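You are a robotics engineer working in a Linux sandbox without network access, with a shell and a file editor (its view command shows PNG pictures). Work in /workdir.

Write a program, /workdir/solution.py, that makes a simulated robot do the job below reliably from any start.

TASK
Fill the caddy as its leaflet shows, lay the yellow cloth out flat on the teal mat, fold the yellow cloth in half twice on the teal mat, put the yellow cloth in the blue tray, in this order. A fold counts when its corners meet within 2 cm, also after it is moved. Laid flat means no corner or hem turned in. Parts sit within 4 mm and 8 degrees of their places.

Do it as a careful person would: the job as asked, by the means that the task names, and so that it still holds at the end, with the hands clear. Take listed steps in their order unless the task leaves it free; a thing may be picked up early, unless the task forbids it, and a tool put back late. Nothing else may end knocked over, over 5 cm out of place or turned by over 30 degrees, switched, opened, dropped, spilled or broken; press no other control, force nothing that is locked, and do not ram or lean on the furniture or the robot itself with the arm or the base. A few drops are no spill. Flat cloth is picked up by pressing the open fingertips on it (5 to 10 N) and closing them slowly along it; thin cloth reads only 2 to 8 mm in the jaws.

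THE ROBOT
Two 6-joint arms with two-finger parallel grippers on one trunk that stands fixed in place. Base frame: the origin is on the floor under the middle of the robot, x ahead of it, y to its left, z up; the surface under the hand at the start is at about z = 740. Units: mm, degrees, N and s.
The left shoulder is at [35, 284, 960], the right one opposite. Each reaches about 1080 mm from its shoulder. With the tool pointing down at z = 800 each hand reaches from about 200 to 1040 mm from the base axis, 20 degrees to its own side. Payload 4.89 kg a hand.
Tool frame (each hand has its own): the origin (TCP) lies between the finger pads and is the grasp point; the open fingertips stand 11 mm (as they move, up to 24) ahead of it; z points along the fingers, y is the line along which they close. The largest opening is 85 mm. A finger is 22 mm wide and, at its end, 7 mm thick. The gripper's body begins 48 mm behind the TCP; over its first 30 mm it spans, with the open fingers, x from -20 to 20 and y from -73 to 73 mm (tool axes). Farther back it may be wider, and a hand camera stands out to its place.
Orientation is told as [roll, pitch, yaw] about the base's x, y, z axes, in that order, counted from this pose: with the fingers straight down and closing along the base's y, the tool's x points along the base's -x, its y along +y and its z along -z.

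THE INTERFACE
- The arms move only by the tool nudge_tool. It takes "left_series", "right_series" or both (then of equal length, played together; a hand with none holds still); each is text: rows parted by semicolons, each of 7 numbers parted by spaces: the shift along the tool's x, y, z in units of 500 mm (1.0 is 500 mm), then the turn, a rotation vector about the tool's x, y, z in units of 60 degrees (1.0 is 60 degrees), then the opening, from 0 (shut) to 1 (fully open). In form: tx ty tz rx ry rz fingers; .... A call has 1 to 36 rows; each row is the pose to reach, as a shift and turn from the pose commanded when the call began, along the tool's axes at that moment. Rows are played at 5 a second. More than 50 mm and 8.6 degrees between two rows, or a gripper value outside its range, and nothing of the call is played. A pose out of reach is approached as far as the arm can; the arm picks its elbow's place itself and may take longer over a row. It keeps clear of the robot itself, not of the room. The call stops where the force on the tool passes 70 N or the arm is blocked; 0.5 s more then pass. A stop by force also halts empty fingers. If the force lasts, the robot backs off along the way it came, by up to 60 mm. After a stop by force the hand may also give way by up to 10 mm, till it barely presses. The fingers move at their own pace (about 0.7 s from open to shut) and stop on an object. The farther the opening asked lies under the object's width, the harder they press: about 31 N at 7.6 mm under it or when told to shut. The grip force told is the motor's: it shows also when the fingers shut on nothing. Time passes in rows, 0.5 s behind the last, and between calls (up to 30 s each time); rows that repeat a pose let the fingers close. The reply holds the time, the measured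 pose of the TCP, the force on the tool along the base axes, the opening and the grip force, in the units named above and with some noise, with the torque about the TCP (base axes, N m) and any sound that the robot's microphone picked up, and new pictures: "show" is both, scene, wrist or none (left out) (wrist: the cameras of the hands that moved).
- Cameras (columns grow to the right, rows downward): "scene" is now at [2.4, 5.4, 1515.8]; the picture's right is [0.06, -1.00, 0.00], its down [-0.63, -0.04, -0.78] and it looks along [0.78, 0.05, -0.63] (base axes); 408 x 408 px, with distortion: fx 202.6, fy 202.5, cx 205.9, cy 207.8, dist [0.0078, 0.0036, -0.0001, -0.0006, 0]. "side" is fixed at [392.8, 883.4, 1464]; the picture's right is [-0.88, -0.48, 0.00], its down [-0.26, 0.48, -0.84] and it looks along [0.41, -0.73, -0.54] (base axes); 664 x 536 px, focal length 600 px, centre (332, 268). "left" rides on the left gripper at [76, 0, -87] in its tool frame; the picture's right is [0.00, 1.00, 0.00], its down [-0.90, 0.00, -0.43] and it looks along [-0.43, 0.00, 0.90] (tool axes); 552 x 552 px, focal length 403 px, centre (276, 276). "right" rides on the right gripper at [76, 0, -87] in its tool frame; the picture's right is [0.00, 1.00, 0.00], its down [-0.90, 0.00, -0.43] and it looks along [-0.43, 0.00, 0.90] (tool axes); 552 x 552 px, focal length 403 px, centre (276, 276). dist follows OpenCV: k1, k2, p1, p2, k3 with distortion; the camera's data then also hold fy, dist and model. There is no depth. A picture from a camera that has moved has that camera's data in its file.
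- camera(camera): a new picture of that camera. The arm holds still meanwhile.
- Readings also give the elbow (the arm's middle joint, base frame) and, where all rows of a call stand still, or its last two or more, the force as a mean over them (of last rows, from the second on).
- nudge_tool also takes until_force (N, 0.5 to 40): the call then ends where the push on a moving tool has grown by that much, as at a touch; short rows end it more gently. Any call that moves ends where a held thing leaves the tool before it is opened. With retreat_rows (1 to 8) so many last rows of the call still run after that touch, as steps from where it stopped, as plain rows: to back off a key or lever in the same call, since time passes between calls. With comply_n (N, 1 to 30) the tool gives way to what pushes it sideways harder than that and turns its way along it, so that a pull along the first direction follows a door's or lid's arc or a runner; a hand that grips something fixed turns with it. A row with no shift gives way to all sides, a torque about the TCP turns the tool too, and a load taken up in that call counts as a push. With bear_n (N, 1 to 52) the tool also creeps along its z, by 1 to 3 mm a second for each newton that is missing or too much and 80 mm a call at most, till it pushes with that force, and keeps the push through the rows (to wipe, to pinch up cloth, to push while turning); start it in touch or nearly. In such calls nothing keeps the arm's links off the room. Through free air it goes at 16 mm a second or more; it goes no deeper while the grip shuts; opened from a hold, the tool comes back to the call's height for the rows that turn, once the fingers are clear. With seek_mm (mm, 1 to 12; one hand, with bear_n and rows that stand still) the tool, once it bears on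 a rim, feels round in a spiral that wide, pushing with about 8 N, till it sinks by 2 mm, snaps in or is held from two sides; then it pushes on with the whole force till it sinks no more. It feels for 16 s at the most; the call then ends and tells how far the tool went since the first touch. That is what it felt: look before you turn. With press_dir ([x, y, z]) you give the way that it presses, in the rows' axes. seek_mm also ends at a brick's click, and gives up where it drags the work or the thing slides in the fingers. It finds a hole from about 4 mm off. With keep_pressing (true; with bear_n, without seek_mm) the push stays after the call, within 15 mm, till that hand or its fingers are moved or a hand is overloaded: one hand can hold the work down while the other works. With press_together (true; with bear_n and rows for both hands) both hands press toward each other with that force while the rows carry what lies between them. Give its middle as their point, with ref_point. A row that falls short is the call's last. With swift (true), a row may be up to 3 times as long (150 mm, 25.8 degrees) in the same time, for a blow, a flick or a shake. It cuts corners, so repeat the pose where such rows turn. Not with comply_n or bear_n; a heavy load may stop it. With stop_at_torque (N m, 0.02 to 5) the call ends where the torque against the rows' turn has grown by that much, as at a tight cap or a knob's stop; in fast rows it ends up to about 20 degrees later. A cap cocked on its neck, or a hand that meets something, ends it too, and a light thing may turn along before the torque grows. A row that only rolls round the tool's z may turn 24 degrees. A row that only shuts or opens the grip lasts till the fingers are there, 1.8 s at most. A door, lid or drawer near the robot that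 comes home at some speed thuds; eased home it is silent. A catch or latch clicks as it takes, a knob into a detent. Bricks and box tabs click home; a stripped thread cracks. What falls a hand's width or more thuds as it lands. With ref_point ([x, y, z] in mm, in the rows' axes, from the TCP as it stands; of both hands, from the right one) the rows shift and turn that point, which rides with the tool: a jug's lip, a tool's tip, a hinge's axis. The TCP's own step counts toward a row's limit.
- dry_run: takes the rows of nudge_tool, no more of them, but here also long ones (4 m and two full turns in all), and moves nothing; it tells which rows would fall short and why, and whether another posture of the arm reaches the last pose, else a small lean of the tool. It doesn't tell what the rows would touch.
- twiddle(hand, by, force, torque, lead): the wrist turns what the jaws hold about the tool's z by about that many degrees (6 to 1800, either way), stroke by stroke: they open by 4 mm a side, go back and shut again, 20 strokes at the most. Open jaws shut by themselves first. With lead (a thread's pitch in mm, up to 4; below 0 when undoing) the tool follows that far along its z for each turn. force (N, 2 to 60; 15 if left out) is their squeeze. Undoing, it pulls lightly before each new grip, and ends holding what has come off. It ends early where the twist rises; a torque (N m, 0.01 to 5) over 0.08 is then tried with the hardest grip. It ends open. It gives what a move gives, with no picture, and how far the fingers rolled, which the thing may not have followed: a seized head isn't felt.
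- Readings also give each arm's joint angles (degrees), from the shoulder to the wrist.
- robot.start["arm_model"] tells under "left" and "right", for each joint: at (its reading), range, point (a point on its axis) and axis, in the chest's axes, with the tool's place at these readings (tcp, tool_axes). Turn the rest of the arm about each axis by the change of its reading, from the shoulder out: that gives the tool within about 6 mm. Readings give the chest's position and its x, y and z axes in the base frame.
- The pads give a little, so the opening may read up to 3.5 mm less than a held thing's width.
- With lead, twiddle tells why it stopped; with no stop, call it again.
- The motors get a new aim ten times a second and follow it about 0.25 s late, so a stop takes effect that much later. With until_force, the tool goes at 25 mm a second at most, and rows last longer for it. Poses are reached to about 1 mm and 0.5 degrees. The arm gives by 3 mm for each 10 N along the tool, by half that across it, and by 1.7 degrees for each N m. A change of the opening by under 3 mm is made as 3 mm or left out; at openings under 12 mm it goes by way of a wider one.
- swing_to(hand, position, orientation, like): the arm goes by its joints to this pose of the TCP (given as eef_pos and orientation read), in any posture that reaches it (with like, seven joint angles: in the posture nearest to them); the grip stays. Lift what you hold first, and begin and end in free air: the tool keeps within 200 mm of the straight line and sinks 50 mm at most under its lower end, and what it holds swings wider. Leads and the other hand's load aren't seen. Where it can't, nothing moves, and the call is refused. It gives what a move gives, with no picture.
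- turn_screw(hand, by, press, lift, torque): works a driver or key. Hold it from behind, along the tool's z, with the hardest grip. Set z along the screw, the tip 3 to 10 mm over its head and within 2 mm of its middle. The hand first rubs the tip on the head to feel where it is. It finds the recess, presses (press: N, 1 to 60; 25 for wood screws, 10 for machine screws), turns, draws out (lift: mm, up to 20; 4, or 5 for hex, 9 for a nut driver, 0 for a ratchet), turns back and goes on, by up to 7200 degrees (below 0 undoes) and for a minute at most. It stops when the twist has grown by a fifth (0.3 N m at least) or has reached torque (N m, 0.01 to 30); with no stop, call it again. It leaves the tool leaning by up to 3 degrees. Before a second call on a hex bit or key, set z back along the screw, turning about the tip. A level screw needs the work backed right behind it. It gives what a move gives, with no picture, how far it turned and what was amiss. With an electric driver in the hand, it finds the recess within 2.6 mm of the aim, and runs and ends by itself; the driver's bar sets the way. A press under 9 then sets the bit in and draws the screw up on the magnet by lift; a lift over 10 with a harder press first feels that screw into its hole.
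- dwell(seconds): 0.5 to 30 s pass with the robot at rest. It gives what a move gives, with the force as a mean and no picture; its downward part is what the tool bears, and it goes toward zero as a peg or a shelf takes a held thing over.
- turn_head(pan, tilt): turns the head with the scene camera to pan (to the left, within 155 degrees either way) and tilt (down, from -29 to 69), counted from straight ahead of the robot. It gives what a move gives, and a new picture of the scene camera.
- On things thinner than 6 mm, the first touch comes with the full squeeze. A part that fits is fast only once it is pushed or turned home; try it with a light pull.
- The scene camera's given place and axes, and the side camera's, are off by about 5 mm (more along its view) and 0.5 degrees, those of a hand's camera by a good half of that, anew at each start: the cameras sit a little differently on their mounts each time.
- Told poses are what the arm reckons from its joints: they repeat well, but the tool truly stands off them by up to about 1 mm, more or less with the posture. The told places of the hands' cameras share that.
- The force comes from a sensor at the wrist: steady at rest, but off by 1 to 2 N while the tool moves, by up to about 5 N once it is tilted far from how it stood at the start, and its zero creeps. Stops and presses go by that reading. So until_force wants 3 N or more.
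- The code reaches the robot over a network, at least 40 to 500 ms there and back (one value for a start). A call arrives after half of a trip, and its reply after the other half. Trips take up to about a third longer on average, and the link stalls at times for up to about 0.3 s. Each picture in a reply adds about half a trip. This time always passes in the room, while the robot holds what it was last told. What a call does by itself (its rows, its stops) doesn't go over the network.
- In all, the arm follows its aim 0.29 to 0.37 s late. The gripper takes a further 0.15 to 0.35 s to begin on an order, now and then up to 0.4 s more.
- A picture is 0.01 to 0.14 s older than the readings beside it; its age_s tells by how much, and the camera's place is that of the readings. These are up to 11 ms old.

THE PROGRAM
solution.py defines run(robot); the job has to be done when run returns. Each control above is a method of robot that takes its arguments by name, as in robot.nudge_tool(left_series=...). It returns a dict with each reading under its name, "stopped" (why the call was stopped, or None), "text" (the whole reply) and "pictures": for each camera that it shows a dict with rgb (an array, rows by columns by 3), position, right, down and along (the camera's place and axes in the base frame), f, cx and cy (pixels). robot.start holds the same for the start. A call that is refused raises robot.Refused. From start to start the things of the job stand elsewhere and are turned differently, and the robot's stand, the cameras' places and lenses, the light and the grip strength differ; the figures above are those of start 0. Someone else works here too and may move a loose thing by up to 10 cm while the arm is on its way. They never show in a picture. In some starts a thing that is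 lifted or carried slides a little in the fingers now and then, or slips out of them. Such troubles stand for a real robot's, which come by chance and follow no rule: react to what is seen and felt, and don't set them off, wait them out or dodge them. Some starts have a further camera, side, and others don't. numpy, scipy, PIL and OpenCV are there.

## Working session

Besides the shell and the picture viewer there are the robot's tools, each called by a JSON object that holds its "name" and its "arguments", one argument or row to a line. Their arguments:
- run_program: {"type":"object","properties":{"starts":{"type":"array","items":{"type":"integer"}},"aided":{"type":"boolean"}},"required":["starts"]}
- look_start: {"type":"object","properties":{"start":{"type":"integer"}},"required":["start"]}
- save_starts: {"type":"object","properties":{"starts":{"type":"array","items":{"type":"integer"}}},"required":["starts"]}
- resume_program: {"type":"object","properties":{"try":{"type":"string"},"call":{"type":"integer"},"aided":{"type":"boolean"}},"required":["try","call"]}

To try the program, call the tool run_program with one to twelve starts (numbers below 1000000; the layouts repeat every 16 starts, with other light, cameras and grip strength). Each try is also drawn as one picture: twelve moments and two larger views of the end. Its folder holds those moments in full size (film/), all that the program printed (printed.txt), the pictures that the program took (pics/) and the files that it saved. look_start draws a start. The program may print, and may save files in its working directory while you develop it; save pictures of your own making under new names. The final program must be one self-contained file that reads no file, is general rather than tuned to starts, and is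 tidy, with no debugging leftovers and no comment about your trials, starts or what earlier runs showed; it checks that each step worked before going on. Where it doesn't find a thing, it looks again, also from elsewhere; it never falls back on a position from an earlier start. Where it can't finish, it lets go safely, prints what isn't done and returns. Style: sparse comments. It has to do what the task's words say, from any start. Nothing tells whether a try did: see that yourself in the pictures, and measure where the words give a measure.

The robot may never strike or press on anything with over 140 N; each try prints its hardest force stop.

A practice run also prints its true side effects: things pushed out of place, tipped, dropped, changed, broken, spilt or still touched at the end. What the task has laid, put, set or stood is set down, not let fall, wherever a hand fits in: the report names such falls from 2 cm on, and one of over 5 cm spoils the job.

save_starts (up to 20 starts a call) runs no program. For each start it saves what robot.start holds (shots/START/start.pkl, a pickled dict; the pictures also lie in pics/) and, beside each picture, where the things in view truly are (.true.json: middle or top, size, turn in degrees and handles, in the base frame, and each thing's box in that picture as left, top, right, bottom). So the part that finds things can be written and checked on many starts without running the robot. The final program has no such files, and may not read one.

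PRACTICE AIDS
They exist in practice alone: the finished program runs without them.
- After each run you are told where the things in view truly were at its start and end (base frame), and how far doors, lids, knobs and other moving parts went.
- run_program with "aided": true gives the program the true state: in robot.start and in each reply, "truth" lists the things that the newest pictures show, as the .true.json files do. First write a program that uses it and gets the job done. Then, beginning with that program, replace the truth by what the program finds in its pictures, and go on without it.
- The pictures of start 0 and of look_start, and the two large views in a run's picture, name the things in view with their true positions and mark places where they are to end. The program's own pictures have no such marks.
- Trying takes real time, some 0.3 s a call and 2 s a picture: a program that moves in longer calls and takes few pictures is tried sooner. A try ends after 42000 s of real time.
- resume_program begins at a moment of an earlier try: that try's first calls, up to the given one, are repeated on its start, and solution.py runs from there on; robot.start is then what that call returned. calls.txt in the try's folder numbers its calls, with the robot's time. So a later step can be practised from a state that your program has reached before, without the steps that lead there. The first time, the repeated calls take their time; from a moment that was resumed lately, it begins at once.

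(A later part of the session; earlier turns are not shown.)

```bash
cd /workdir && cat src/f_outline.py src/g_pinch.py
```

```text
# ---------------------------------------------------------------- seeing the cloth

CLOTH_SIDE = 290.0


def left_of(v):
    return np.array([-v[1], v[0]])


class Corner:
    """A corner of an anticlockwise outline, with the straight edges that leave it forward and backward."""

    def __init__(self, points, k):
        self.edges, self.runs, middles = [], [], []
        for way in (1, -1):
            line = points[(k + way * np.arange(5, 150)) % len(points)]
            middle = line[:35].mean(0)
            edge = np.linalg.svd(line[:35] - middle)[2][0]
            edge *= np.sign(edge @ (line[34] - line[0]))
            astray = np.abs((line - middle) @ left_of(edge)) > 3 + 0.1 * np.arange(len(line))
            self.edges.append(edge), middles.append(middle), self.runs.append(5 + np.argmax(np.r_[astray, True]))
        self.angle = (heading(self.edges[1]) - heading(self.edges[0])) % 360
        self.out = heading(-self.edges[0] - self.edges[1])
        along = np.linalg.lstsq(np.c_[self.edges[0], -self.edges[1]], middles[1] - middles[0], rcond=None)[0]
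        meeting = middles[0] + along[0] * self.edges[0]
        self.blunt = float(np.linalg.norm(points - meeting, axis=1).min())
        self.tip = meeting if self.blunt < 6 else points[k]
        # How much it looks like one of the cloth's own corners, lying flat.
        self.merit = (ramp(abs(self.angle - 86), 48, 10) * ramp(self.blunt, 14, 3)
                      * (0.3 + 0.7 * ramp(min(self.runs), 20, 70)))


class Outline:
    """The cloth's outline on the table, from one or more pictures."""

    def __init__(self, bench, views, thickness=1.0):
        origin = bench.mat[:2] - (260, 700)
        ground = origin + np.stack(np.meshgrid(np.arange(640.0), np.arange(1040.0)), -1)
        places = np.dstack([ground, np.full(ground.shape[:2], bench.table + MAT_HEIGHT + thickness)])
        own = own_axes(ground, bench.mat)
        on_mat = np.abs(own).max(-1) < MAT_SIDE / 2 - 6
        cloth, seen = own[..., 0] > bench.edge + 3, np.zeros_like(on_mat)
        for view in views:
            pixels = view.project(places)
            yellow, teal, black = (view.sample(view.colour(name), pixels) for name in ("yellow", "teal", "black"))
            open_mat, hidden = (cv2.dilate(m, np.ones((7, 7))) > 0.5 for m in (np.maximum(yellow, teal), black))
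            known = (view.sample(view.clear, pixels) > 0.9) & np.where(on_mat, open_mat, ~hidden | (yellow > 0.5))
            cloth &= (yellow > 0.5) | ~known
            seen |= known
        mask = cv2.morphologyEx((cloth & seen).astype(np.uint8), cv2.MORPH_OPEN, np.ones((2, 2)))
        contours = cv2.findContours(mask, cv2.RETR_EXTERNAL, cv2.CHAIN_APPROX_NONE)[0]
        self.corners, self.area, self.whole = [], max(map(cv2.contourArea, contours), default=0.0), False
        self.found = self.area > 2500
        if not self.found:
            return
        contour = max(contours, key=cv2.contourArea)
        contour = contour[::int(np.sign(cv2.contourArea(contour, True))), 0].astype(float)
        contour = ndimage.gaussian_filter1d(contour, 1.5, axis=0, mode="wrap")
        lengths = np.r_[0, np.cumsum(np.linalg.norm(np.diff(contour, axis=0), axis=1))]
        cells = np.column_stack([np.interp(np.arange(lengths[-1]), lengths, c) for c in contour.T])
        self.points = cells + origin - 0.5
        self.middle = origin + np.argwhere(cv2.drawContours(0 * mask, [cells.astype(np.int32)], 0, 1, -1))[:, ::-1].mean(0)
        self.cut = ndimage.minimum_filter(seen, 7)[tuple(cells[:, ::-1].astype(int).T)] == 0
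        self.whole = self.cut.sum() < 8
        self.share = self.area / CLOTH_SIDE ** 2
        ahead, back = (np.roll(self.points, k, 0) - self.points for k in (-16, 16))
        angles = np.degrees(np.arctan2(back[:, 1], back[:, 0]) - np.arctan2(ahead[:, 1], ahead[:, 0])) % 360
        peaks = (angles == ndimage.minimum_filter1d(angles, 31, mode="wrap")) & (angles < 140)
        peaks &= ~ndimage.maximum_filter1d(self.cut, 61, mode="wrap")
        self.corners = [Corner(self.points, k) for k in np.flatnonzero(peaks)]

    def corner_near(self, xy, within):
        near = [corner for corner in self.corners if norm(corner.tip - xy) < within]
        return max(near, key=lambda corner: corner.merit - 0.01 * norm(corner.tip - xy), default=None)

    def box(self):
        """The tightest rectangle's corners: near left, near right, far right, far left."""
        box = cv2.boxPoints(cv2.minAreaRect(self.points.astype(np.float32))).astype(float)
        return np.array(sorted(box, key=lambda p: (heading(p - box.mean(0)) - 90) % 360))

    def quad(self):
        """The four corners in the order of box, each the outline's point that reaches farthest that way."""
        found = []
        for xy in self.box():
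            corner = self.corner_near(xy, 30)
            found.append(corner.tip if corner else self.points[np.argmin(np.linalg.norm(self.points - xy, axis=1))])
        return np.array(found)

    def flat(self):
        corners = [self.corner_near(xy, 30) for xy in self.box()]
        return (self.share > 0.93 and all(c and c.blunt < 5 and abs(c.angle - 90) < 20 for c in corners)
                and sides_of(self.quad()).min() > CLOTH_SIDE - 14)


def sides_of(quad):
    return np.linalg.norm(quad - np.roll(quad, -1, 0), axis=1)

# ---------------------------------------------------------------- pinching cloth

class Pinch:
    """A pinch on lying cloth, which shuts at place. Unless it is even, only the finger toward out moves."""

    def __init__(self, place, out, yaw, z, gap=44.0, lean=0.0, even=False):
        self.place, self.out, self.yaw, self.z, self.gap, self.lean = np.array(place[:2], float), out, yaw, z, gap, lean
        self.bank, self.even = 0.0, even

    def pose(self, gap, above=0.0):
        """The tool pose with the fingertips, opened by gap, this far above the cloth."""
        axes = turn(at(toward(self.out + 90), 0), self.bank) @ axes_of(pose_of((0, 0, 0), self.yaw, self.lean))
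        tips = at(self.place + toward(self.out) * gap / 2 * (not self.even), self.z + above + 11 * abs(np.sin(np.radians(self.lean))))
        pose = pose_with(tips - tip_ahead(gap) * axes[:, 2], axes)
        pose[3] = self.yaw + wrap(pose[3] - self.yaw)
        return pose


class Fingers:
    """Takes up cloth that lies flat, and puts it down flat."""

    GIVE = 0.3

    def __init__(self, rig):
        self.rig = rig
        self.zero = {}

    def wrench(self, hand):
        return np.r_[self.rig.force(hand), self.rig.reply[hand + "_ft_torque"]]

    def load(self, hand, pinch, gap):
        """The push on the fingertips, and its torque toward the outer finger."""
        force, torque = np.split(self.wrench(hand) - self.zero[hand], 2)
        torque = torque - np.cross(axes_of(self.rig.pose(hand))[:, 2] * tip_ahead(gap) / 1000, force)
        return force[2], torque @ at(toward(pinch.out - 90), 0)

    def shift(self, paths, rest=0, **options):
        """Plays rows as steps from each hand's first pose, so that a hand under load keeps its push."""
        rows = {}
        for hand, path in paths.items():
            here, first = self.rig.pose(hand), path[0][0]
            own = [(pose_with(here[:3] + p[:3] - first[:3], axes_of(p) @ axes_of(first).T @ axes_of(here)), g) for p, g in path[1:]]
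            rows[hand] = [(self.rig.arms[hand].unwound(p), g) for p, g in own + own[-1:] * rest]
        return self.rig.play(rows, **options)

    def touch(self, pinches, gaps, clear=9.0):
        """Brings the fingertips down till they touch, and notes that height in each pinch."""
        rig = self.rig
        rig.move({h: [p.pose(gaps[h], clear)] for h, p in pinches.items()}, step=14, gaps=gaps, settle=3)
        for hand in pinches:
            self.zero[hand] = self.wrench(hand)
        for hand, pinch in pinches.items():
            rig.go(hand, pinch.pose(gaps[hand], -6), step=4, until_force=3)
            pinch.z += (rig.pose(hand) - pinch.pose(gaps[hand]))[2]

    def press(self, pinches, gaps, force, level=True):
        """Presses with this force, and banks each hand till both its fingers bear."""
        for _ in range(5):
            paths = {}
            for hand, pinch in pinches.items():
                push, torque = self.load(hand, pinch, gaps[hand])
                uneven = level and push > 0.5 * force and abs(torque) > 0.3 * push * gaps[hand] / 2000
                note("press", hand, round(push, 1), round(torque, 3), round(pinch.bank, 2), round(pinch.z, 1))
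                if uneven or abs(push - force) > 0.22 * force:
                    before = pinch.pose(gaps[hand])
                    pinch.bank -= uneven * np.clip(torque, -0.3, 0.3)
                    deeper = self.GIVE * (force - push) + 1.3 * (push < 2)
                    paths[hand] = [(before, gaps[hand]), (pinch.pose(gaps[hand], -deeper), gaps[hand])]
            if not paths:
                return
            self.shift(paths, rest=2)

    def slide(self, pinches, start, end, pace=4.4):
        """Moves the outer fingers along the cloth, from one opening to another."""
        count = int(max(abs(end[h] - start[h]) for h in pinches) / pace) + 1
        paths = {}
        for hand, pinch in pinches.items():
            gaps = np.linspace(start[hand], end[hand], count + 1)
            paths[hand] = [(pinch.pose(a), b) for a, b in zip(np.r_[gaps[0], gaps], np.r_[gaps, gaps[-1]])]
        return self.shift(paths, rest=2)

    def take(self, pinches, force=9.0):
        """Pinches the cloth up; returns the hands that hold it."""
        rig, gaps = self.rig, {h: p.gap for h, p in pinches.items()}
        self.touch(pinches, gaps)
        self.press(pinches, gaps, force)
        self.slide(pinches, gaps, dict.fromkeys(pinches, 0.0))
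        note("closed", [(rig.gap(h), rig.reply[h + "_gripper_force"], self.load(h, p, 0)[0]) for h, p in pinches.items()])
        self.shift({h: [(p.pose(0, z), 0) for z in (0, 1, 2, 3, 3.5)] for h, p in pinches.items()}, rest=2)
        note("taken", [(rig.gap(h), rig.reply[h + "_gripper_force"], self.load(h, p, 0)[0]) for h, p in pinches.items()])
        return [hand for hand in pinches if self.holds(hand)]

    def holds(self, hand):
        return self.rig.gap(hand) > 1.1

    def put(self, pinches, force=11.0):
        """Sets the shut fingers down and opens them along the cloth, which draws the pinch flat again."""
        shut, half = dict.fromkeys(pinches, 0.0), dict.fromkeys(pinches, 22.0)
        self.touch(pinches, shut)
        self.press(pinches, shut, force, level=False)
        self.slide(pinches, shut, half)
        self.press(pinches, half, force)
        self.slide(pinches, half, {h: p.gap for h, p in pinches.items()})
        note("put", [(self.rig.gap(h), self.load(h, p, p.gap)) for h, p in pinches.items()])
        self.rig.move({h: [p.pose(p.gap, 60)] for h, p in pinches.items()}, step=15, settle=2)
```

```bash
cd /workdir && cat dev/f_y.py dev/f_common.py dev/f_x.py dev/build.sh dev/util.py
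```

```text
def ok(stop):
    if stop: raise Trouble(stop)
def hem_pinches(c, out, z, flap=11, gap=44, side=24):
    """c: left and right corner"""
    along = unit(c[0] - c[1]); n = toward(heading(along) + 90); n = n if n @ toward(out) > 0 else -n; out = heading(n)
    return {h: Pinch(p - n * (gap + flap) - s * side * along, out, wrap(heading(along) - 90 - 90 * s), z, gap) for h, p, s in zip(HANDS, c, (1, -1))}
def sweep_to(bench, P, ways, step=20, settle=1):
    """ways: (along out, height, tilt)"""
    def pose(p, s, h, a=0):
        q = Pinch(p.place + s * toward(p.out), p.out, p.yaw, p.z, p.gap, p.lean); q.bank = a or p.bank
        return q.pose(0, h)
    ok(bench.rig.move({h: [pose(p, *w) for w in ways] for h, p in P.items()}, step=step, settle=settle))
def aim(P, centre, out):
    m = np.mean([p.place for p in P.values()], 0); d = wrap(out - list(P.values())[0].out)
    for p in P.values():
        p.place = np.array(centre) + spin(d)[:2, :2] @ (p.place - m); p.out += d; p.yaw += d
def grab(bench, F, P):
    rig = bench.rig
    rig.move({h: [at_height(rig.pose(h), max(860, rig.pose(h)[2])), p.pose(p.gap, 80)] for h, p in P.items()}, gaps={h: p.gap for h, p in P.items()})
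    got = F.take(P); corners(bench, "pinched")
    if len(got) < len(P): raise Trouble("empty")
def relay(bench, F, c):
    rig = bench.rig; P = hem_pinches(c[[0, 3]], 180, 743); grab(bench, F, P); aim(P, (700, 0), 180); L = 232
    sweep_to(bench, P, [(-70, 90), (-150, 200, 8), (-170, L + 45, 12), (-262, L + 45, 22), (-265, L + 14, 22)], 25, 4); corners(bench, "hang")
    sweep_to(bench, P, [(-210, L - 20, 12), (-100, 110, -10), (0, 14, -28)], 16); corners(bench, "laid")
    sweep_to(bench, P, [(0, 6, -28), (0, 4)], 4); corners(bench, "upright")
    F.put(P); rig.view("left"); rig.view("right")
    top_view(bench, (800, 0)); return corners(bench, "flat")
def let_go(bench, P, s, h, bank):
    rig = bench.rig
    rig.grip({k: 18 for k in P}, rows=1)
    rig.move({k: [backed(rig.pose(k), 35), shifted(backed(rig.pose(k), 45), 50 * UP)] for k in P}, step=10)
def crease1(bench, F, c, gap=44, side=24):
    rig = bench.rig; m = np.array([(c[0] + c[1]) / 2, (c[3] + c[2]) / 2]); along = unit(m[0] - m[1]); out = heading(along) + 90
    P = {h: Pinch(p - s * side * along, out, wrap(heading(along) - 90 - 90 * s), 743, gap, even=True) for h, p, s in zip(HANDS, m, (1, -1))}
    grab(bench, F, P); L = 145 - gap / 2
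    sweep_to(bench, P, [(0, 60), (0, L + 45)], 16, 2); corners(bench, "hang"); rig.view("left"); rig.view("right")
    aim(P, (715, 0), 180)
    sweep_to(bench, P, [(-215, L + 45, 15), (-215, L + 18, 15), (-115, L - 22, 25), (0, 8, 45)], 16, 2); corners(bench, "laid"); rig.view("left"); rig.view("right")
    let_go(bench, P, 0, 8, 45)
    top_view(bench, (780, 0)); return corners(bench, "fold 1")
def crease2(bench, F, c, gap=60, h="right", half=72):
    rig = bench.rig; a, b = (c[0] + c[1]) / 2, (c[2] + c[3]) / 2; out = heading(b - a)
    P = {h: Pinch((a + b) / 2 - half * toward(out + 90), out, out + 90, 744, gap, even=True)}
    grab(bench, F, P); L = 145 - gap / 2; rig.view(h)
    sweep_to(bench, P, [(0, 60), (0, L + 55)], 16, 2); corners(bench, "hang"); rig.view(h)
    aim(P, (770, -70), -90)
    sweep_to(bench, P, [(-225, L + 55, 15), (-225, L + 28, 15), (-115, L - 15, 25), (0, 9, 45)], 16, 2); corners(bench, "laid"); rig.view(h)
    let_go(bench, P, 0, 8, 45)
    top_view(bench, (780, 0)); return corners(bench, "fold 2")
def arc(R, angles, half=143): return [(-half + (R + 55) * 0 + R * np.sin(np.radians(a)), R * np.cos(np.radians(a))) for a in angles]
def drape1(bench, F, c, flap=11, gap=44):
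    rig = bench.rig; P = hem_pinches(c[[0, 3]], 180, 743, flap, gap); grab(bench, F, P); d = gap + flap; L = 288 - d; R = 143 - d
    aim(P, (690, 0), 180)
    sweep_to(bench, P, [(-40, 110), (-40, L + 20), (38, L + 20)], 25, 3); corners(bench, "hang")
    sweep_to(bench, P, [(-165, R + 2)] + arc(R, (0, 18, 36)), 16, settle=2); c = corners(bench, "back"); rig.view("left"); rig.view("right")
    Q = hem_pinches(c[[1, 2]], 180, 743, flap, gap); aim(P, np.mean([q.place for q in Q.values()], 0), Q["left"].out)
    sweep_to(bench, P, arc(R - 1, (50, 62, 74), R) + [(0, 9)], 10); corners(bench, "placed")
    F.put(P); rig.view("left"); rig.view("right")
    top_view(bench, (780, 0)); return corners(bench, "fold 1")
def drape2(bench, F, c, flap=14, gap=44, h="right"):
    rig = bench.rig; d = gap + flap; L = 288 - d; R = 141 - d
    a, b = (c[0] + c[1]) / 2, (c[2] + c[3]) / 2; out = heading(b - a); u = toward(out); w = toward(out + 90)
    edge = min(c[2] @ u, c[3] @ u)
    P = {h: Pinch(u * (edge - d) + w * (b @ w + 72), out, out + 90, 744, gap)}; grab(bench, F, P); rig.view(h)
    aim(P, (780, -72), -90)
    sweep_to(bench, P, [(-20, 110), (-40, L + 25), (38, L + 25)], 25, 3); corners(bench, "hang"); rig.view(h)
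    sweep_to(bench, P, [(-165, R + 2)] + arc(R, (0, 18, 36)), 16, settle=2); c = corners(bench, "back"); rig.view(h)
    aim(P, (c[0] + c[1]) / 2 + (72, d), -90)
    sweep_to(bench, P, arc(R - 1, (50, 62, 74), R) + [(0, 12)], 10); corners(bench, "placed"); rig.view(h); P[h].z = 746
    F.put(P); rig.view(h)
    top_view(bench, (780, 0)); return corners(bench, "fold 2")
def to_tray(bench, F, c, gap=54, flap=10, h="right", half=71):
    rig = bench.rig; m = c.mean(0); d = gap + flap; L = 143 - d
    P = {h: Pinch((m[0] - half, -95 + d), -90, 0, 747, gap)}
    grab(bench, F, P); rig.view(h)
    sweep_to(bench, P, [(-25, 40), (-50, L + 45)], 16, 2); corners(bench, "hang"); rig.view(h)
    aim(P, bench.tray[:2] + (0, d - 72), -90); P[h].z = 749
    sweep_to(bench, P, [(-L - 28, L + 50), (-L - 28, L + 8), (-L + 15, L - 18, -10), (0, 14, -25)], 14, 2); corners(bench, "laid"); rig.view(h)
    sweep_to(bench, P, [(0, 6, -25), (0, 4)], 4)
    F.put(P); rig.view(h)
    top_view(bench, bench.tray[:2]); return corners(bench, "tray")
def by_edge(bench, F, near, y, edge=581, over=27, back=38, h="right"):
    rig = bench.rig
    p = Pinch((near + back, y), -90, 0, 748, 72, even=True); P = {h: p}
    rig.go(h, at_height(rig.pose(h), max(860, rig.pose(h)[2])), p.pose(72, 70), gap=72)
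    F.touch(P, {h: 72}); F.press(P, {h: 72}, 5)
    here = rig.pose(h); ok(rig.go(h, here, shifted(here, (edge - over - near, 0, 0)), step=6, bear_n=5)); note(rig.force(h), rig.pose(h) - here)
    rig.go(h, shifted(rig.pose(h), 120 * UP), step=15, settle=2); corners(bench, "slid"); rig.view(h)
    q = Pinch((edge - 9, y), 180, 90, 742, 36, even=True); q.bank = 62
    goal = q.pose(0); note(goal, rig.arms[h].solve(goal))
    rig.go(h, shifted(backed(goal, 70), 50 * UP), backed(goal, 50), gap=36, settle=2); rig.view(h)
    ok(rig.go(h, goal, step=8, settle=2)); rig.view(h)
    rig.grip({h: 0}, rows=6); rig.grip({h: 0}, rows=2); corners(bench, "gripped"); rig.view(h)
    q.place = np.array([edge - 9., y]); L = 125
    def go(ways, step=16):
        ps = []
        for xy, z, b in ways: q.place = np.array(xy, float); q.bank = b; ps.append(q.pose(0, z))
        ok(rig.go(h, *ps, step=step, settle=2))
    go([((edge + 5, y), 30, 55), ((edge + 60, y), 110, 30), ((edge + 90, y), L + 60, 10)]); corners(bench, "hang"); rig.view(h)
    tx, ty = bench.tray[:2]; q.z = 744
    go([((tx + 150, ty), L + 60, 15)], 30)
    go([((tx + 125, ty), L + 22, 15), ((tx + 50, ty), L - 20, 20), ((tx - 45, ty), 10, 38)]); corners(bench, "laid"); rig.view(h)
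    let_go(bench, {h: q}, 0, 0, 0)
    top_view(bench, bench.tray[:2]); return corners(bench, "tray")

# ---- development only
import json as _json, traceback as _tb, time as _time
_LOG = open("log.txt", "w")
_STATE = {"n": 0, "truth": None, "clock": 0}
def note(*a):
    print(f"[{_STATE['n']} {_STATE['clock']:.0f}s {_time.time()-_T0:.0f}r]", *a, file=_LOG, flush=True)
_T0 = _time.time()
np.set_printoptions(suppress=True, linewidth=200, precision=2)
class Spy:
    def __init__(s, r):
        s._r = r; s.start = r.start; s.Refused = r.Refused; s._t = open("truth.jsonl", "w")
        _STATE["truth"] = r.start.get("truth")
    def __getattr__(s, name):
        def call(**k):
            r = getattr(s._r, name)(**k); _STATE["n"] += 1
            _STATE["clock"] = r.get("clock", _STATE["clock"])
            rec = {"n": _STATE["n"], "name": name, "opts": {a: b for a, b in k.items() if "series" not in a}, "stopped": r.get("stopped")}
            rec.update({a: b for a, b in r.items() if a.startswith(HANDS) and "joint" not in a and "elbow" not in a})
            if r.get("pictures"):
                rec["cam"] = {c: np.array(p["position"]).tolist() for c, p in r["pictures"].items()}
                if r.get("truth"): _STATE["truth"] = rec["truth"] = r["truth"]
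            rec["say"] = [l for l in r.get("text", "").split("\n") if not l.startswith(("left_", "right_", "chest", "head", "clock", "left joints", "right joints", "taken"))]
            print(_json.dumps(rec, default=float), file=s._t, flush=True)
            return r
        return call
def true(name):
    return next((t for t in _STATE["truth"] or [] if t["name"] == name), None)
def resumed(robot, s, mounts):
    """A bench as it would stand after the caddy is filled."""
    import pickle, glob
    first = pickle.load(open(f"/workdir/shots/{s}/start.pkl", "rb"))
    spy = Spy(robot); spy.start = {**first, **{k: v for k, v in robot.start.items() if k != "pictures"}}
    bench = Bench(spy); T = {}
    for f in glob.glob(f"/workdir/shots/{s}/pics/*.true.json"):
        T.update({t["name"]: t for t in _json.load(open(f))["things"]})
    bench.mat = stand(T["teal mat"]["top"], 740); bench.tray = stand(T["blue tray"]["centre"], 740)
    bench.caddy = stand(T["pouring caddy"]["centre"], 740, T["pouring caddy"]["yaw"])
    bench.block = stand(T["rod block"]["centre"], 740, T["rod block"]["yaw"])
    for p in bench.parts:
        w = placed(p.seat, bench.caddy); p.where, p.seated = stand(w, w[2], bench.caddy[3]), True
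    bench.rig.mounts = {h: np.array(m) for h, m in zip(HANDS, mounts)}
    return bench
M0 = ([-0.2, -0.3, -0.07, -0.24, 0.37, 1.72], [0.06, 0.42, -0.07, 1.23, 2.56, 3.2])
def cloth_truth():
    t = true("yellow cloth")
    return t and (np.array(t["own_corners"]).astype(int).tolist(), t["lies_open"], t["top_z"], {k: v for k, v in t.items() if k not in ("own_corners", "lies_open", "top_z", "name", "centre", "corners", "box")})
def run(robot):
  try:
    bench = resumed(robot, 0, M0); rig = bench.rig; F = Fingers(rig)
    by_edge(bench, F, 700, -24)
  except Exception:
        note(_tb.format_exc()); print(_tb.format_exc()[-100:])
#!/bin/bash
# build.sh [footer]  : joins src/*.py and an optional development footer into solution.py
cd /workdir; cat src/[a-z]_*.py $@ > solution.py; python3 -m py_compile solution.py && wc -l solution.py
import json,glob,numpy as np,cv2
from PIL import Image
def pic(path):
    d=json.load(open(path[:-4]+'.json')); d={k:(np.array(v,float) if isinstance(v,list) else v) for k,v in d.items()}
    d['rgb']=np.array(Image.open(path).convert('RGB')); return d
def truth(s):
    T={}
    for f in glob.glob(f'/workdir/shots/{s}/pics/*.true.json'):
        for t in json.load(open(f))['things']: T[t['name']]=t
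    return T
def sheet(ims,cols,out='/workdir/out/m.png',scale=1,labels=None):
    ims=[np.array(Image.open(i).convert('RGB')) if isinstance(i,str) else i for i in ims]
    ims=[np.dstack([i]*3) if i.ndim==2 else i for i in ims]
    ims=[cv2.resize(np.ascontiguousarray(i).astype(np.uint8),None,fx=scale,fy=scale,interpolation=cv2.INTER_AREA if scale<1 else cv2.INTER_CUBIC) for i in ims]
    h=max(i.shape[0] for i in ims);w=max(i.shape[1] for i in ims)
    S=np.zeros((h*((len(ims)-1)//cols+1),w*cols,3),np.uint8)
    for k,i in enumerate(ims):
        if labels: cv2.putText(i,str(labels[k]),(4,16),0,.5,(255,0,0),2)
        S[k//cols*h:k//cols*h+i.shape[0],k%cols*w:k%cols*w+i.shape[1]]=i
    Image.fromarray(S).save(out)
def load():
    ns={}
    for f in sorted(glob.glob('/workdir/src/[a-z]_*.py')): exec(compile(open(f).read(),f,'exec'),ns)
    return ns
def draw(view,pts,im=None,col=(0,255,0),k=1):
    if im is None: im=cv2.resize(view.rgb.astype(np.uint8),None,fx=k,fy=k,interpolation=cv2.INTER_CUBIC)
    for u,v in view.project(pts):
        if abs(u)<1e4 and abs(v)<1e4: cv2.circle(im,(int(((u+.5)*k-.5)*16),int(((v+.5)*k-.5)*16)),16,col,-1,cv2.LINE_AA,4)
    return im
```

```bash
cd /workdir && cat src/e_caddy.py
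```

```text
# ---------------------------------------------------------------- filling the caddy

class Part:
    """A part of the set: how it looks, how it is held and where it belongs in the caddy."""

    # width in the jaws, squeeze, height of the hold, how far ahead of the TCP the hold lies, height, radius
    SIZES = {"mould": (46.0, 5.0, 11.5, 17.0, 16.0, 25.0), "pot": (41.5, 5.0, 32.0, 7.0, 41.0, 21.0),
             "cup": (55.0, 7.0, 52.0, 7.0, 62.0, 28.0), "rod": (9.0, 7.0, 92.0, 10.0, 110.0, 5.0)}

    def __init__(self, kind, colour):
        self.kind, self.colour, self.name = kind, colour, f"{colour} {kind}"
        self.width, self.squeeze, self.hold, self.ahead, self.height, self.radius = self.SIZES[kind]
        self.opening, self.lift = self.width + 19, 58 if kind == "rod" else 26
        self.where, self.seated = None, False
        if kind == "mould":
            self.shape, self.seat, self.rim = MOULD, at(MOULD_SEAT, CADDY_FLOOR), 6.0
            self.columns = np.array([(x, 0, self.height, self.radius) for x in (-28, 0, 28)])
            self.foot = oblong(102, 47, 0, 24)
        else:
            x, y, _, _, top = RINGS[kind]
            self.shape = None if kind == "rod" else {"pot": pot_shape, "cup": cup_shape}[kind](colour)
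            self.seat, self.rim = np.array([SIDES[colour] * x, y, CADDY_FLOOR]), min(top - CADDY_FLOOR, 30)
            self.columns = np.array([(0, 0, self.height, self.radius)])
            self.foot = circle(self.radius, 0, 14)

    def grasp(self, where, yaw, lean):
        axes = axes_of(pose_of((0, 0, 0), yaw, lean))
        hold = self.hold + (11 * abs(np.sin(np.radians(lean))) if self.kind == "mould" else 0)
        return pose_of(where[:3] + hold * UP - self.ahead * axes[:, 2], yaw, lean)


def backed(pose, by):
    return shifted(pose, -by * axes_of(pose)[:, 2])


class Hold:
    """How a part sits in a hand."""

    def __init__(self, rig, hand, part, where):
        self.rig, self.hand, self.part, self.lean = rig, hand, part, rig.pose(hand)[4]
        self.take(where)
        self.foot[1] = 0.0

    def take(self, where):
        pose = self.rig.pose(self.hand)
        self.foot = (where[:3] - pose[:3]) @ axes_of(pose)
        self.axes = axes_of(pose).T @ tilt_of(where) @ spin(where[3])

    def where(self):
        pose = self.rig.pose(self.hand)
        axes = axes_of(pose) @ self.axes
        tilt = np.degrees(np.cross(UP, axes[:, 2]))
        return np.r_[pose[:3] + axes_of(pose) @ self.foot, heading(axes[:, 0]), tilt[:2]]

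    def pose_for(self, goal, yaw):
        """The tool pose that stands the part upright at the goal."""
        axes = spin(goal[3] if self.part.kind == "mould" else yaw) @ self.axes.T
        return pose_with(goal[:3] - axes @ self.foot, axes)

    def load(self):
        """Points of the part in tool axes, with room for it to slide down."""
        return np.vstack([self.part.foot + z * UP for z in (-10, min(self.part.height, 30))]) @ self.axes.T + self.foot

    def lost(self):
        return self.rig.reply[self.hand + "_gripper_force"] < 0.8

    def measure(self, view, touched=False):
        """Finds where the part has slid to in the fingers. After a touch its height is known."""
        part, expected, yaw = self.part, self.where(), self.rig.pose(self.hand)[3]
        shape = held_shape(part.kind, self.rig.gap(self.hand))
        ahead, aside = (np.r_[toward(yaw + a), 0, 0, 0, 0] for a in (0, 90))
        swing = np.roll(aside, 4) - np.radians(part.hold) * ahead
        sway = np.roll(ahead, 4) + np.radians(part.hold) * aside
        twist = [YAW] * (part.kind == "mould")
        enough = 0.6 if twist else 0.85
        where = shape.fit([view], expected, [X, Y] + twist, (7, 4, 2))
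        best = (shape.support(view, where)[0] * (norm(where[:2] - expected[:2]) < 2), where)
        free = [(0.1 if touched else 8) * Z, (5 if twist else 1) * ahead, 0.7 * aside, (2 if touched else 0.7) * swing, 2 * sway]
        starts = itertools.product((0,) if touched else (0, 6, 12, 18), (0, 4, -4, 9, -9), (0, 4, -4))
        for drop, a, b in sorted(starts, key=lambda s: s[0] / 3 + abs(s[1]) + abs(s[2])):
            if best[0] < enough:
                where = shape.fit([view], expected - drop * Z + a * swing + b * sway, free + twist, (12, 7, 4, 2), firm=2.0)
                best = max(best, (shape.support(view, where)[0] - 0.01 * (abs(a) + abs(b)), where), key=lambda pair: pair[0])
        note("hold", round(best[0], 2), np.r_[own_axes(best[1], expected), (best[1] - expected)[2:]])
        if best[0] > enough - 0.15:
            self.take(best[1])


class Filler:
    """Puts the parts into the caddy in the leaflet's order."""

    LEANS = (0, 9, -9, 17, -17, 25, -25, 33, -33)

    def __init__(self, bench):
        self.bench, self.rig = bench, bench.rig

    def run(self, views):
        bench = self.bench
        bench.park("right")
        for part in bench.parts:
            if part.kind != "rod":
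                part.where = self.spot(part, views, bench.mat[:2], 300)
        self.find_block()
        for part in bench.parts:
            if part.where is None:
                self.find(part)
        for part in bench.parts:
            for _ in range(7):
                if not part.seated:
                    self.bring(part)
            if not part.seated:
                raise Trouble(f"the {part.name} is not in its place")

    def seat_of(self, part):
        caddy = self.bench.caddy
        where = placed(part.seat, caddy)
        return stand(where, where[2], caddy[3])

    # -- seeing the parts

    def spot(self, part, views, xy, span):
        """Where the pictures show this loose part, or None."""
        bench = self.bench

        def allowed(ground):
            free = (np.abs(own_axes(ground, bench.caddy)) > (120, 90)).any(-1)
            free |= np.linalg.norm(ground - part.where[:2], axis=-1) < 20 if part.where is not None else False
            return free & (np.abs(own_axes(ground, bench.mat)[..., 0]) < MAT_SIDE / 2 + 45)

        least = {"mould": 0.7, "pot": 0.7, "cup": 0.72 if part.colour == "pink" else 0.55}[part.kind]
        for view in views:
            where = bench.spot(part.shape, [view], xy, span, least, 0.55, allowed, bench.ground(xy))
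            if where is not None:
                where = part.shape.fit([view], stand(where, bench.ground(where), where[3]), reaches=(5, 3, 2))
                if part.kind == "mould":
                    where = max(where, where + 180 * YAW, key=lambda w: WELLS.support(view, w)[0])
                return where
        return None

    def spot_rods(self, view, xy, span):
        """Finds the block and which rod stands in which of its holes."""
        bench = self.bench
        block = bench.spot(BLOCK, [view], xy, span, 0.7)
        if block is None:
            return None
        bench.block = block
        holes = [stand(placed([x, 0, 0], block), bench.table + 5) for x in (-28, 28)]
        waiting = [part for part in bench.parts if part.kind == "rod" and not part.seated]
        for part in waiting:
            shares = [view.shows("pink" if part.colour == "pink" else "pale", placed(np.outer(range(33, 52, 2), UP), hole))
                      for hole in holes]
            k = int(np.argmax([share for share, _ in shares]))
            part.where = holes[k] if shares[k][0] > 0.6 else None
        return block

    def find_block(self):
        bench = self.bench
        first = bench.on_mat(-150, 310)[:2] if bench.block is None else bench.block[:2]
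        bench.search("rod block", lambda view, xy: self.spot_rods(view, xy, 200), first)

    def find(self, part):
        bench = self.bench
        if part.kind == "rod":
            self.find_block()
            if part.where is None:
                raise Trouble(f"the {part.name} is not in its block")
        else:
            first = bench.mat[:2] if part.where is None else part.where[:2]
            part.where = bench.search(part.name, lambda view, xy: self.spot(part, [view], xy, 220), first)

    def refresh(self, view, xy):
        """Takes note of loose parts that this picture shows somewhere else."""
        for part in self.bench.parts:
            if part.kind != "rod" and not part.seated and part.where is not None and norm(part.where[:2] - xy) < 220:
                where = self.spot(part, [view], part.where[:2], 115)
                if where is not None:
                    part.where = where

    # -- planning

    def holds(self, hand, part, where, lean, rise, gap):
        """The yaws from which this hand can hold the part there, with a cost for each."""
        arm, found = self.rig.arms[hand], {}
        for yaw in (0, 180) if part.kind == "mould" else range(0, 360, 10):
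            pose = part.grasp(where, where[3] + yaw, lean)
            if arm.reaches(pose, shifted(pose, rise * UP), backed(pose, 60)):
                room = self.bench.clearance([pose, backed(pose, 25)], gap, part).min()
                if room > 3:
                    spare, roll = arm.solve(pose)
                    found[yaw] = abs(roll) / 60 + max(0, 16 - room) / 3 + max(0, 25 - spare) / 10
                    if part.kind == "rod" and where is not part.where:
                        # From this side the rod's foot is seen against the bare plate.
                        found[yaw] += max(0, abs(wrap(yaw - 270)) - 30) / 15
        return found

    def plan(self, hand, part, goals):
        """How this hand can take the part to one of the goals: the goal, the lean and both yaws."""
        best = (np.inf, None)
        for lean in self.LEANS:
            picks = self.holds(hand, part, part.where, lean, part.lift + 14, part.opening) if abs(lean) / 8 < best[0] else {}
            for goal in goals if picks else ():
                puts = self.holds(hand, part, goal, lean, part.rim + 24, part.width + 12)
                for a, b in itertools.product(picks, puts):
                    cost = picks[a] + puts[b] + abs(lean) / 8
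                    if cost < best[0] and (a == b or part.kind != "mould"):
                        best = (cost, (goal, lean, part.where[3] + a, goal[3] + b))
        return best[1]

    def halfway(self, part):
        """Free spots on the mat, nearest to the left arm first, to hand a part over at."""
        bench = self.bench
        columns = bench.columns(part)
        spots = [bench.on_mat(x, y, MAT_HEIGHT) for x in range(-130, 131, 20) for y in range(-130, 131, 20)]
        room = [min(45, (np.linalg.norm(columns[:, :2] - s[:2], axis=1) - columns[:, 3]).min() - part.foot[:, 0].max())
                for s in spots]
        base = self.rig.arms["left"].base[:2]
        order = sorted(range(len(spots)), key=lambda k: max(norm(spots[k][:2] - base), 820) - 4 * room[k])
        return [stand(spots[k], spots[k][2], yaw) for k in order[:6] for yaw in ((0, 90) if part.kind == "mould" else (0,))]

    # -- handling

    def bring(self, part):
        """One try at taking the part to its seat, or nearer to it."""
        bench = self.bench
        seat = self.seat_of(part)
        for hand, to_seat in (("left", True), ("right", True), ("right", False), ("left", False)):
            plan = self.plan(hand, part, [seat] if to_seat else self.halfway(part))
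            if plan:
                break
        else:
            raise Trouble(f"the {part.name} is out of reach")
        goal, lean, pick_yaw, put_yaw = plan
        note("bring", part.name, hand, to_seat, lean, round(pick_yaw), round(put_yaw), part.where[:4].round(1))
        bench.park(other(hand))
        hold = self.pick(hand, part, pick_yaw, lean)
        if hold is not None:
            self.put(hold, goal, put_yaw, to_seat)

    def pick(self, hand, part, yaw, lean):
        """Takes the part up; returns the hold, or None if it has to be planned anew."""
        bench, rig = self.bench, self.rig
        was = part.where
        bench.travel(hand, backed(part.grasp(was, yaw, lean), 60), WIDE, settle=2)
        view = rig.view(hand)
        if part.kind == "rod":
            seen = self.spot_rods(view, bench.block[:2], 115) is not None and part.where is not None
        else:
            self.refresh(view, was[:2])
            seen = part.where is not was
        if not seen:
            part.where = was
            self.find(part)
            return None
        if part.kind == "mould":
            yaw += wrap(part.where[3] - was[3])
        grasp = part.grasp(part.where, yaw, lean)
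        note("seen", (part.where - was)[:4].round(1))
        if norm(part.where[:2] - was[:2]) > 12 or abs(wrap(yaw - rig.pose(hand)[3])) > 15 or \
                bench.clearance([grasp], part.opening, part)[0] < 1:
            return None
        rig.go(hand, backed(grasp, 45), gap=part.opening, settle=2)
        if rig.go(hand, grasp, step=5, settle=1, until_force=6):
            note("stopped", rig.reply["stopped"])
            rig.go(hand, backed(grasp, 60))
            return None
        rig.grip({hand: part.width - part.squeeze}, rows=3)
        here = rig.pose(hand)
        note("gripped", rig.gap(hand), rig.reply[hand + "_gripper_force"], rig.reply["stopped"])
        where = part.where if part.kind == "mould" else stand(part.where, part.where[2], yaw)
        hold = bench.holds[hand] = Hold(rig, hand, part, where)
        rig.go(hand, shifted(here, part.lift * UP), step=10)
        note("lifted", rig.gap(hand), rig.reply[hand + "_gripper_force"], rig.reply["stopped"])
        return hold

    def carry(self, hold, goal):
        """Takes the hand to the goal; tells whether the part is still in it."""
        for _ in range(4):
            if hold.lost() or not self.bench.travel(hold.hand, goal, step=24, settle=2):
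                break
            note("stopped", self.rig.reply["stopped"])
        return not hold.lost()

    def put(self, hold, goal, yaw, to_seat):
        """Carries the held part to the goal and sets it down there, or on the mat if it will not go in."""
        bench, rig, hand, part = self.bench, self.rig, hold.hand, hold.part
        touches = 0
        for attempt in range(8):
            if to_seat and attempt >= 5:
                (goal, yaw), to_seat = self.replan(hold, self.halfway(part)), False
            rim = part.rim if to_seat else 0.0
            aside = at(toward(yaw) * 12 * (part.kind == "rod"), rim + 24)
            if not self.carry(hold, shifted(hold.pose_for(goal, yaw), aside)):
                break
            view = rig.view(hand)
            note("carried", rig.gap(hand), rig.reply[hand + "_gripper_force"])
            hold.measure(view, touches > 0)
            if to_seat and not self.caddy_in(view, part, yaw):
                note("CADDY MOVED")
                bench.find_caddy(hand)
                self.move_caddy(bench.caddy)
                goal, yaw = self.replan(hold, [self.seat_of(part)])
                continue
            goal = self.seat_of(part) if to_seat else goal
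            down = hold.pose_for(goal, yaw)
            left = self.lower(hold, down, rim)
            if hold.lost() or not to_seat or left < (rim - 10 if touches and part.kind == "rod" else min(6, rim / 2 + 1)):
                break
            hold.take(hold.where() - (left - rim) * Z)
            touches += 1
        del bench.holds[hand]
        if hold.lost():
            note("LOST", hold.where())
            part.where = stand(hold.where(), bench.ground(hold.where()))
            self.find(part)
            return
        rig.grip({hand: part.width + 12}, rows=1)
        rig.go(hand, backed(rig.pose(hand), 30), backed(rig.pose(hand), 65), step=15, settle=2)
        part.where = goal
        if to_seat:
            self.confirm(rig.view(hand), part)

    def replan(self, hold, goals):
        """The first of the goals, with a yaw, at which the part can be set down as it is held."""
        part = hold.part
        for goal in goals:
            yaws = self.holds(hold.hand, part, goal, hold.lean, part.rim + 24, part.width + 12)
            if yaws and (part.kind != "rod" or goal[2] > self.bench.table + MAT_HEIGHT + 1):
                return goal, goal[3] + min(yaws, key=yaws.get)
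        raise Trouble(f"there is no place to set the {part.name} down")

    def lower(self, hold, down, rim):
        """Lowers the part till it bears; returns how far it stopped short."""
        rig, hand = self.rig, hold.hand
        rod = hold.part.kind == "rod"
        rig.go(hand, shifted(down, (rim + 14) * UP), shifted(down, (rim + 6) * UP), step=10, settle=2)
        rig.go(hand, shifted(down, -14 * UP), step=3, until_force=7 if rod else 3)
        note("down", (rig.pose(hand) - down)[:3].round(1), rig.force(hand))
        if rod and rig.pose(hand)[2] - down[2] > rim - 5 and not hold.lost():
            rig.grip({hand: rig.gaps[hand]}, bear_n=7, seek_mm=3, press_dir=list(-UP @ axes_of(down)))
            note("seek", (rig.pose(hand) - down)[:3].round(1), rig.reply["stopped"])
        return rig.pose(hand)[2] - down[2]

    def confirm(self, view, part):
        """Checks that the part sits in its seat; if not, finds where it is."""
        self.move_caddy(CADDY.fit([view], self.bench.caddy, reaches=(4, 2), firm=1.0))
        seat = self.seat_of(part)
        if part.kind == "rod":
            share = view.shows("pink" if part.colour == "pink" else "pale", placed(np.outer(range(45, 100, 3), UP), seat))[0]
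            part.seated, where = share > 0.8, seat
            note("confirm", round(share, 2))
        else:
            where = part.shape.fit([view], seat, reaches=(12, 7, 4, 2))
            support = part.shape.support(view, where)[0]
            part.seated = support > 0.5 and norm(where[:2] - seat[:2]) < 3.2 and abs(where[3] - seat[3]) < 6
            note("confirm", round(support, 2), (where - seat)[:4])
        part.where = seat if part.seated else where

    def caddy_in(self, view, part, yaw):
        """Measures the caddy anew; tells whether the picture shows the part's seat where it should be."""
        caddy = CADDY.fit([view], self.bench.caddy, reaches=(9, 5, 3, 2))
        seat = placed(part.seat, caddy)
        shape, where = (CADDY, caddy) if part.kind == "mould" else (ring_shape(part.kind), stand(seat, seat[2], yaw))
        note("caddy", (caddy - self.bench.caddy)[:4].round(2), np.round(shape.support(view, where), 2))
        if shape.support(view, where)[0] < 0.55:
            return False
        self.move_caddy(caddy)
        return True

    def move_caddy(self, caddy):
        self.bench.caddy = caddy
        for part in self.bench.parts:
            if part.seated:
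                part.where = self.seat_of(part)
```

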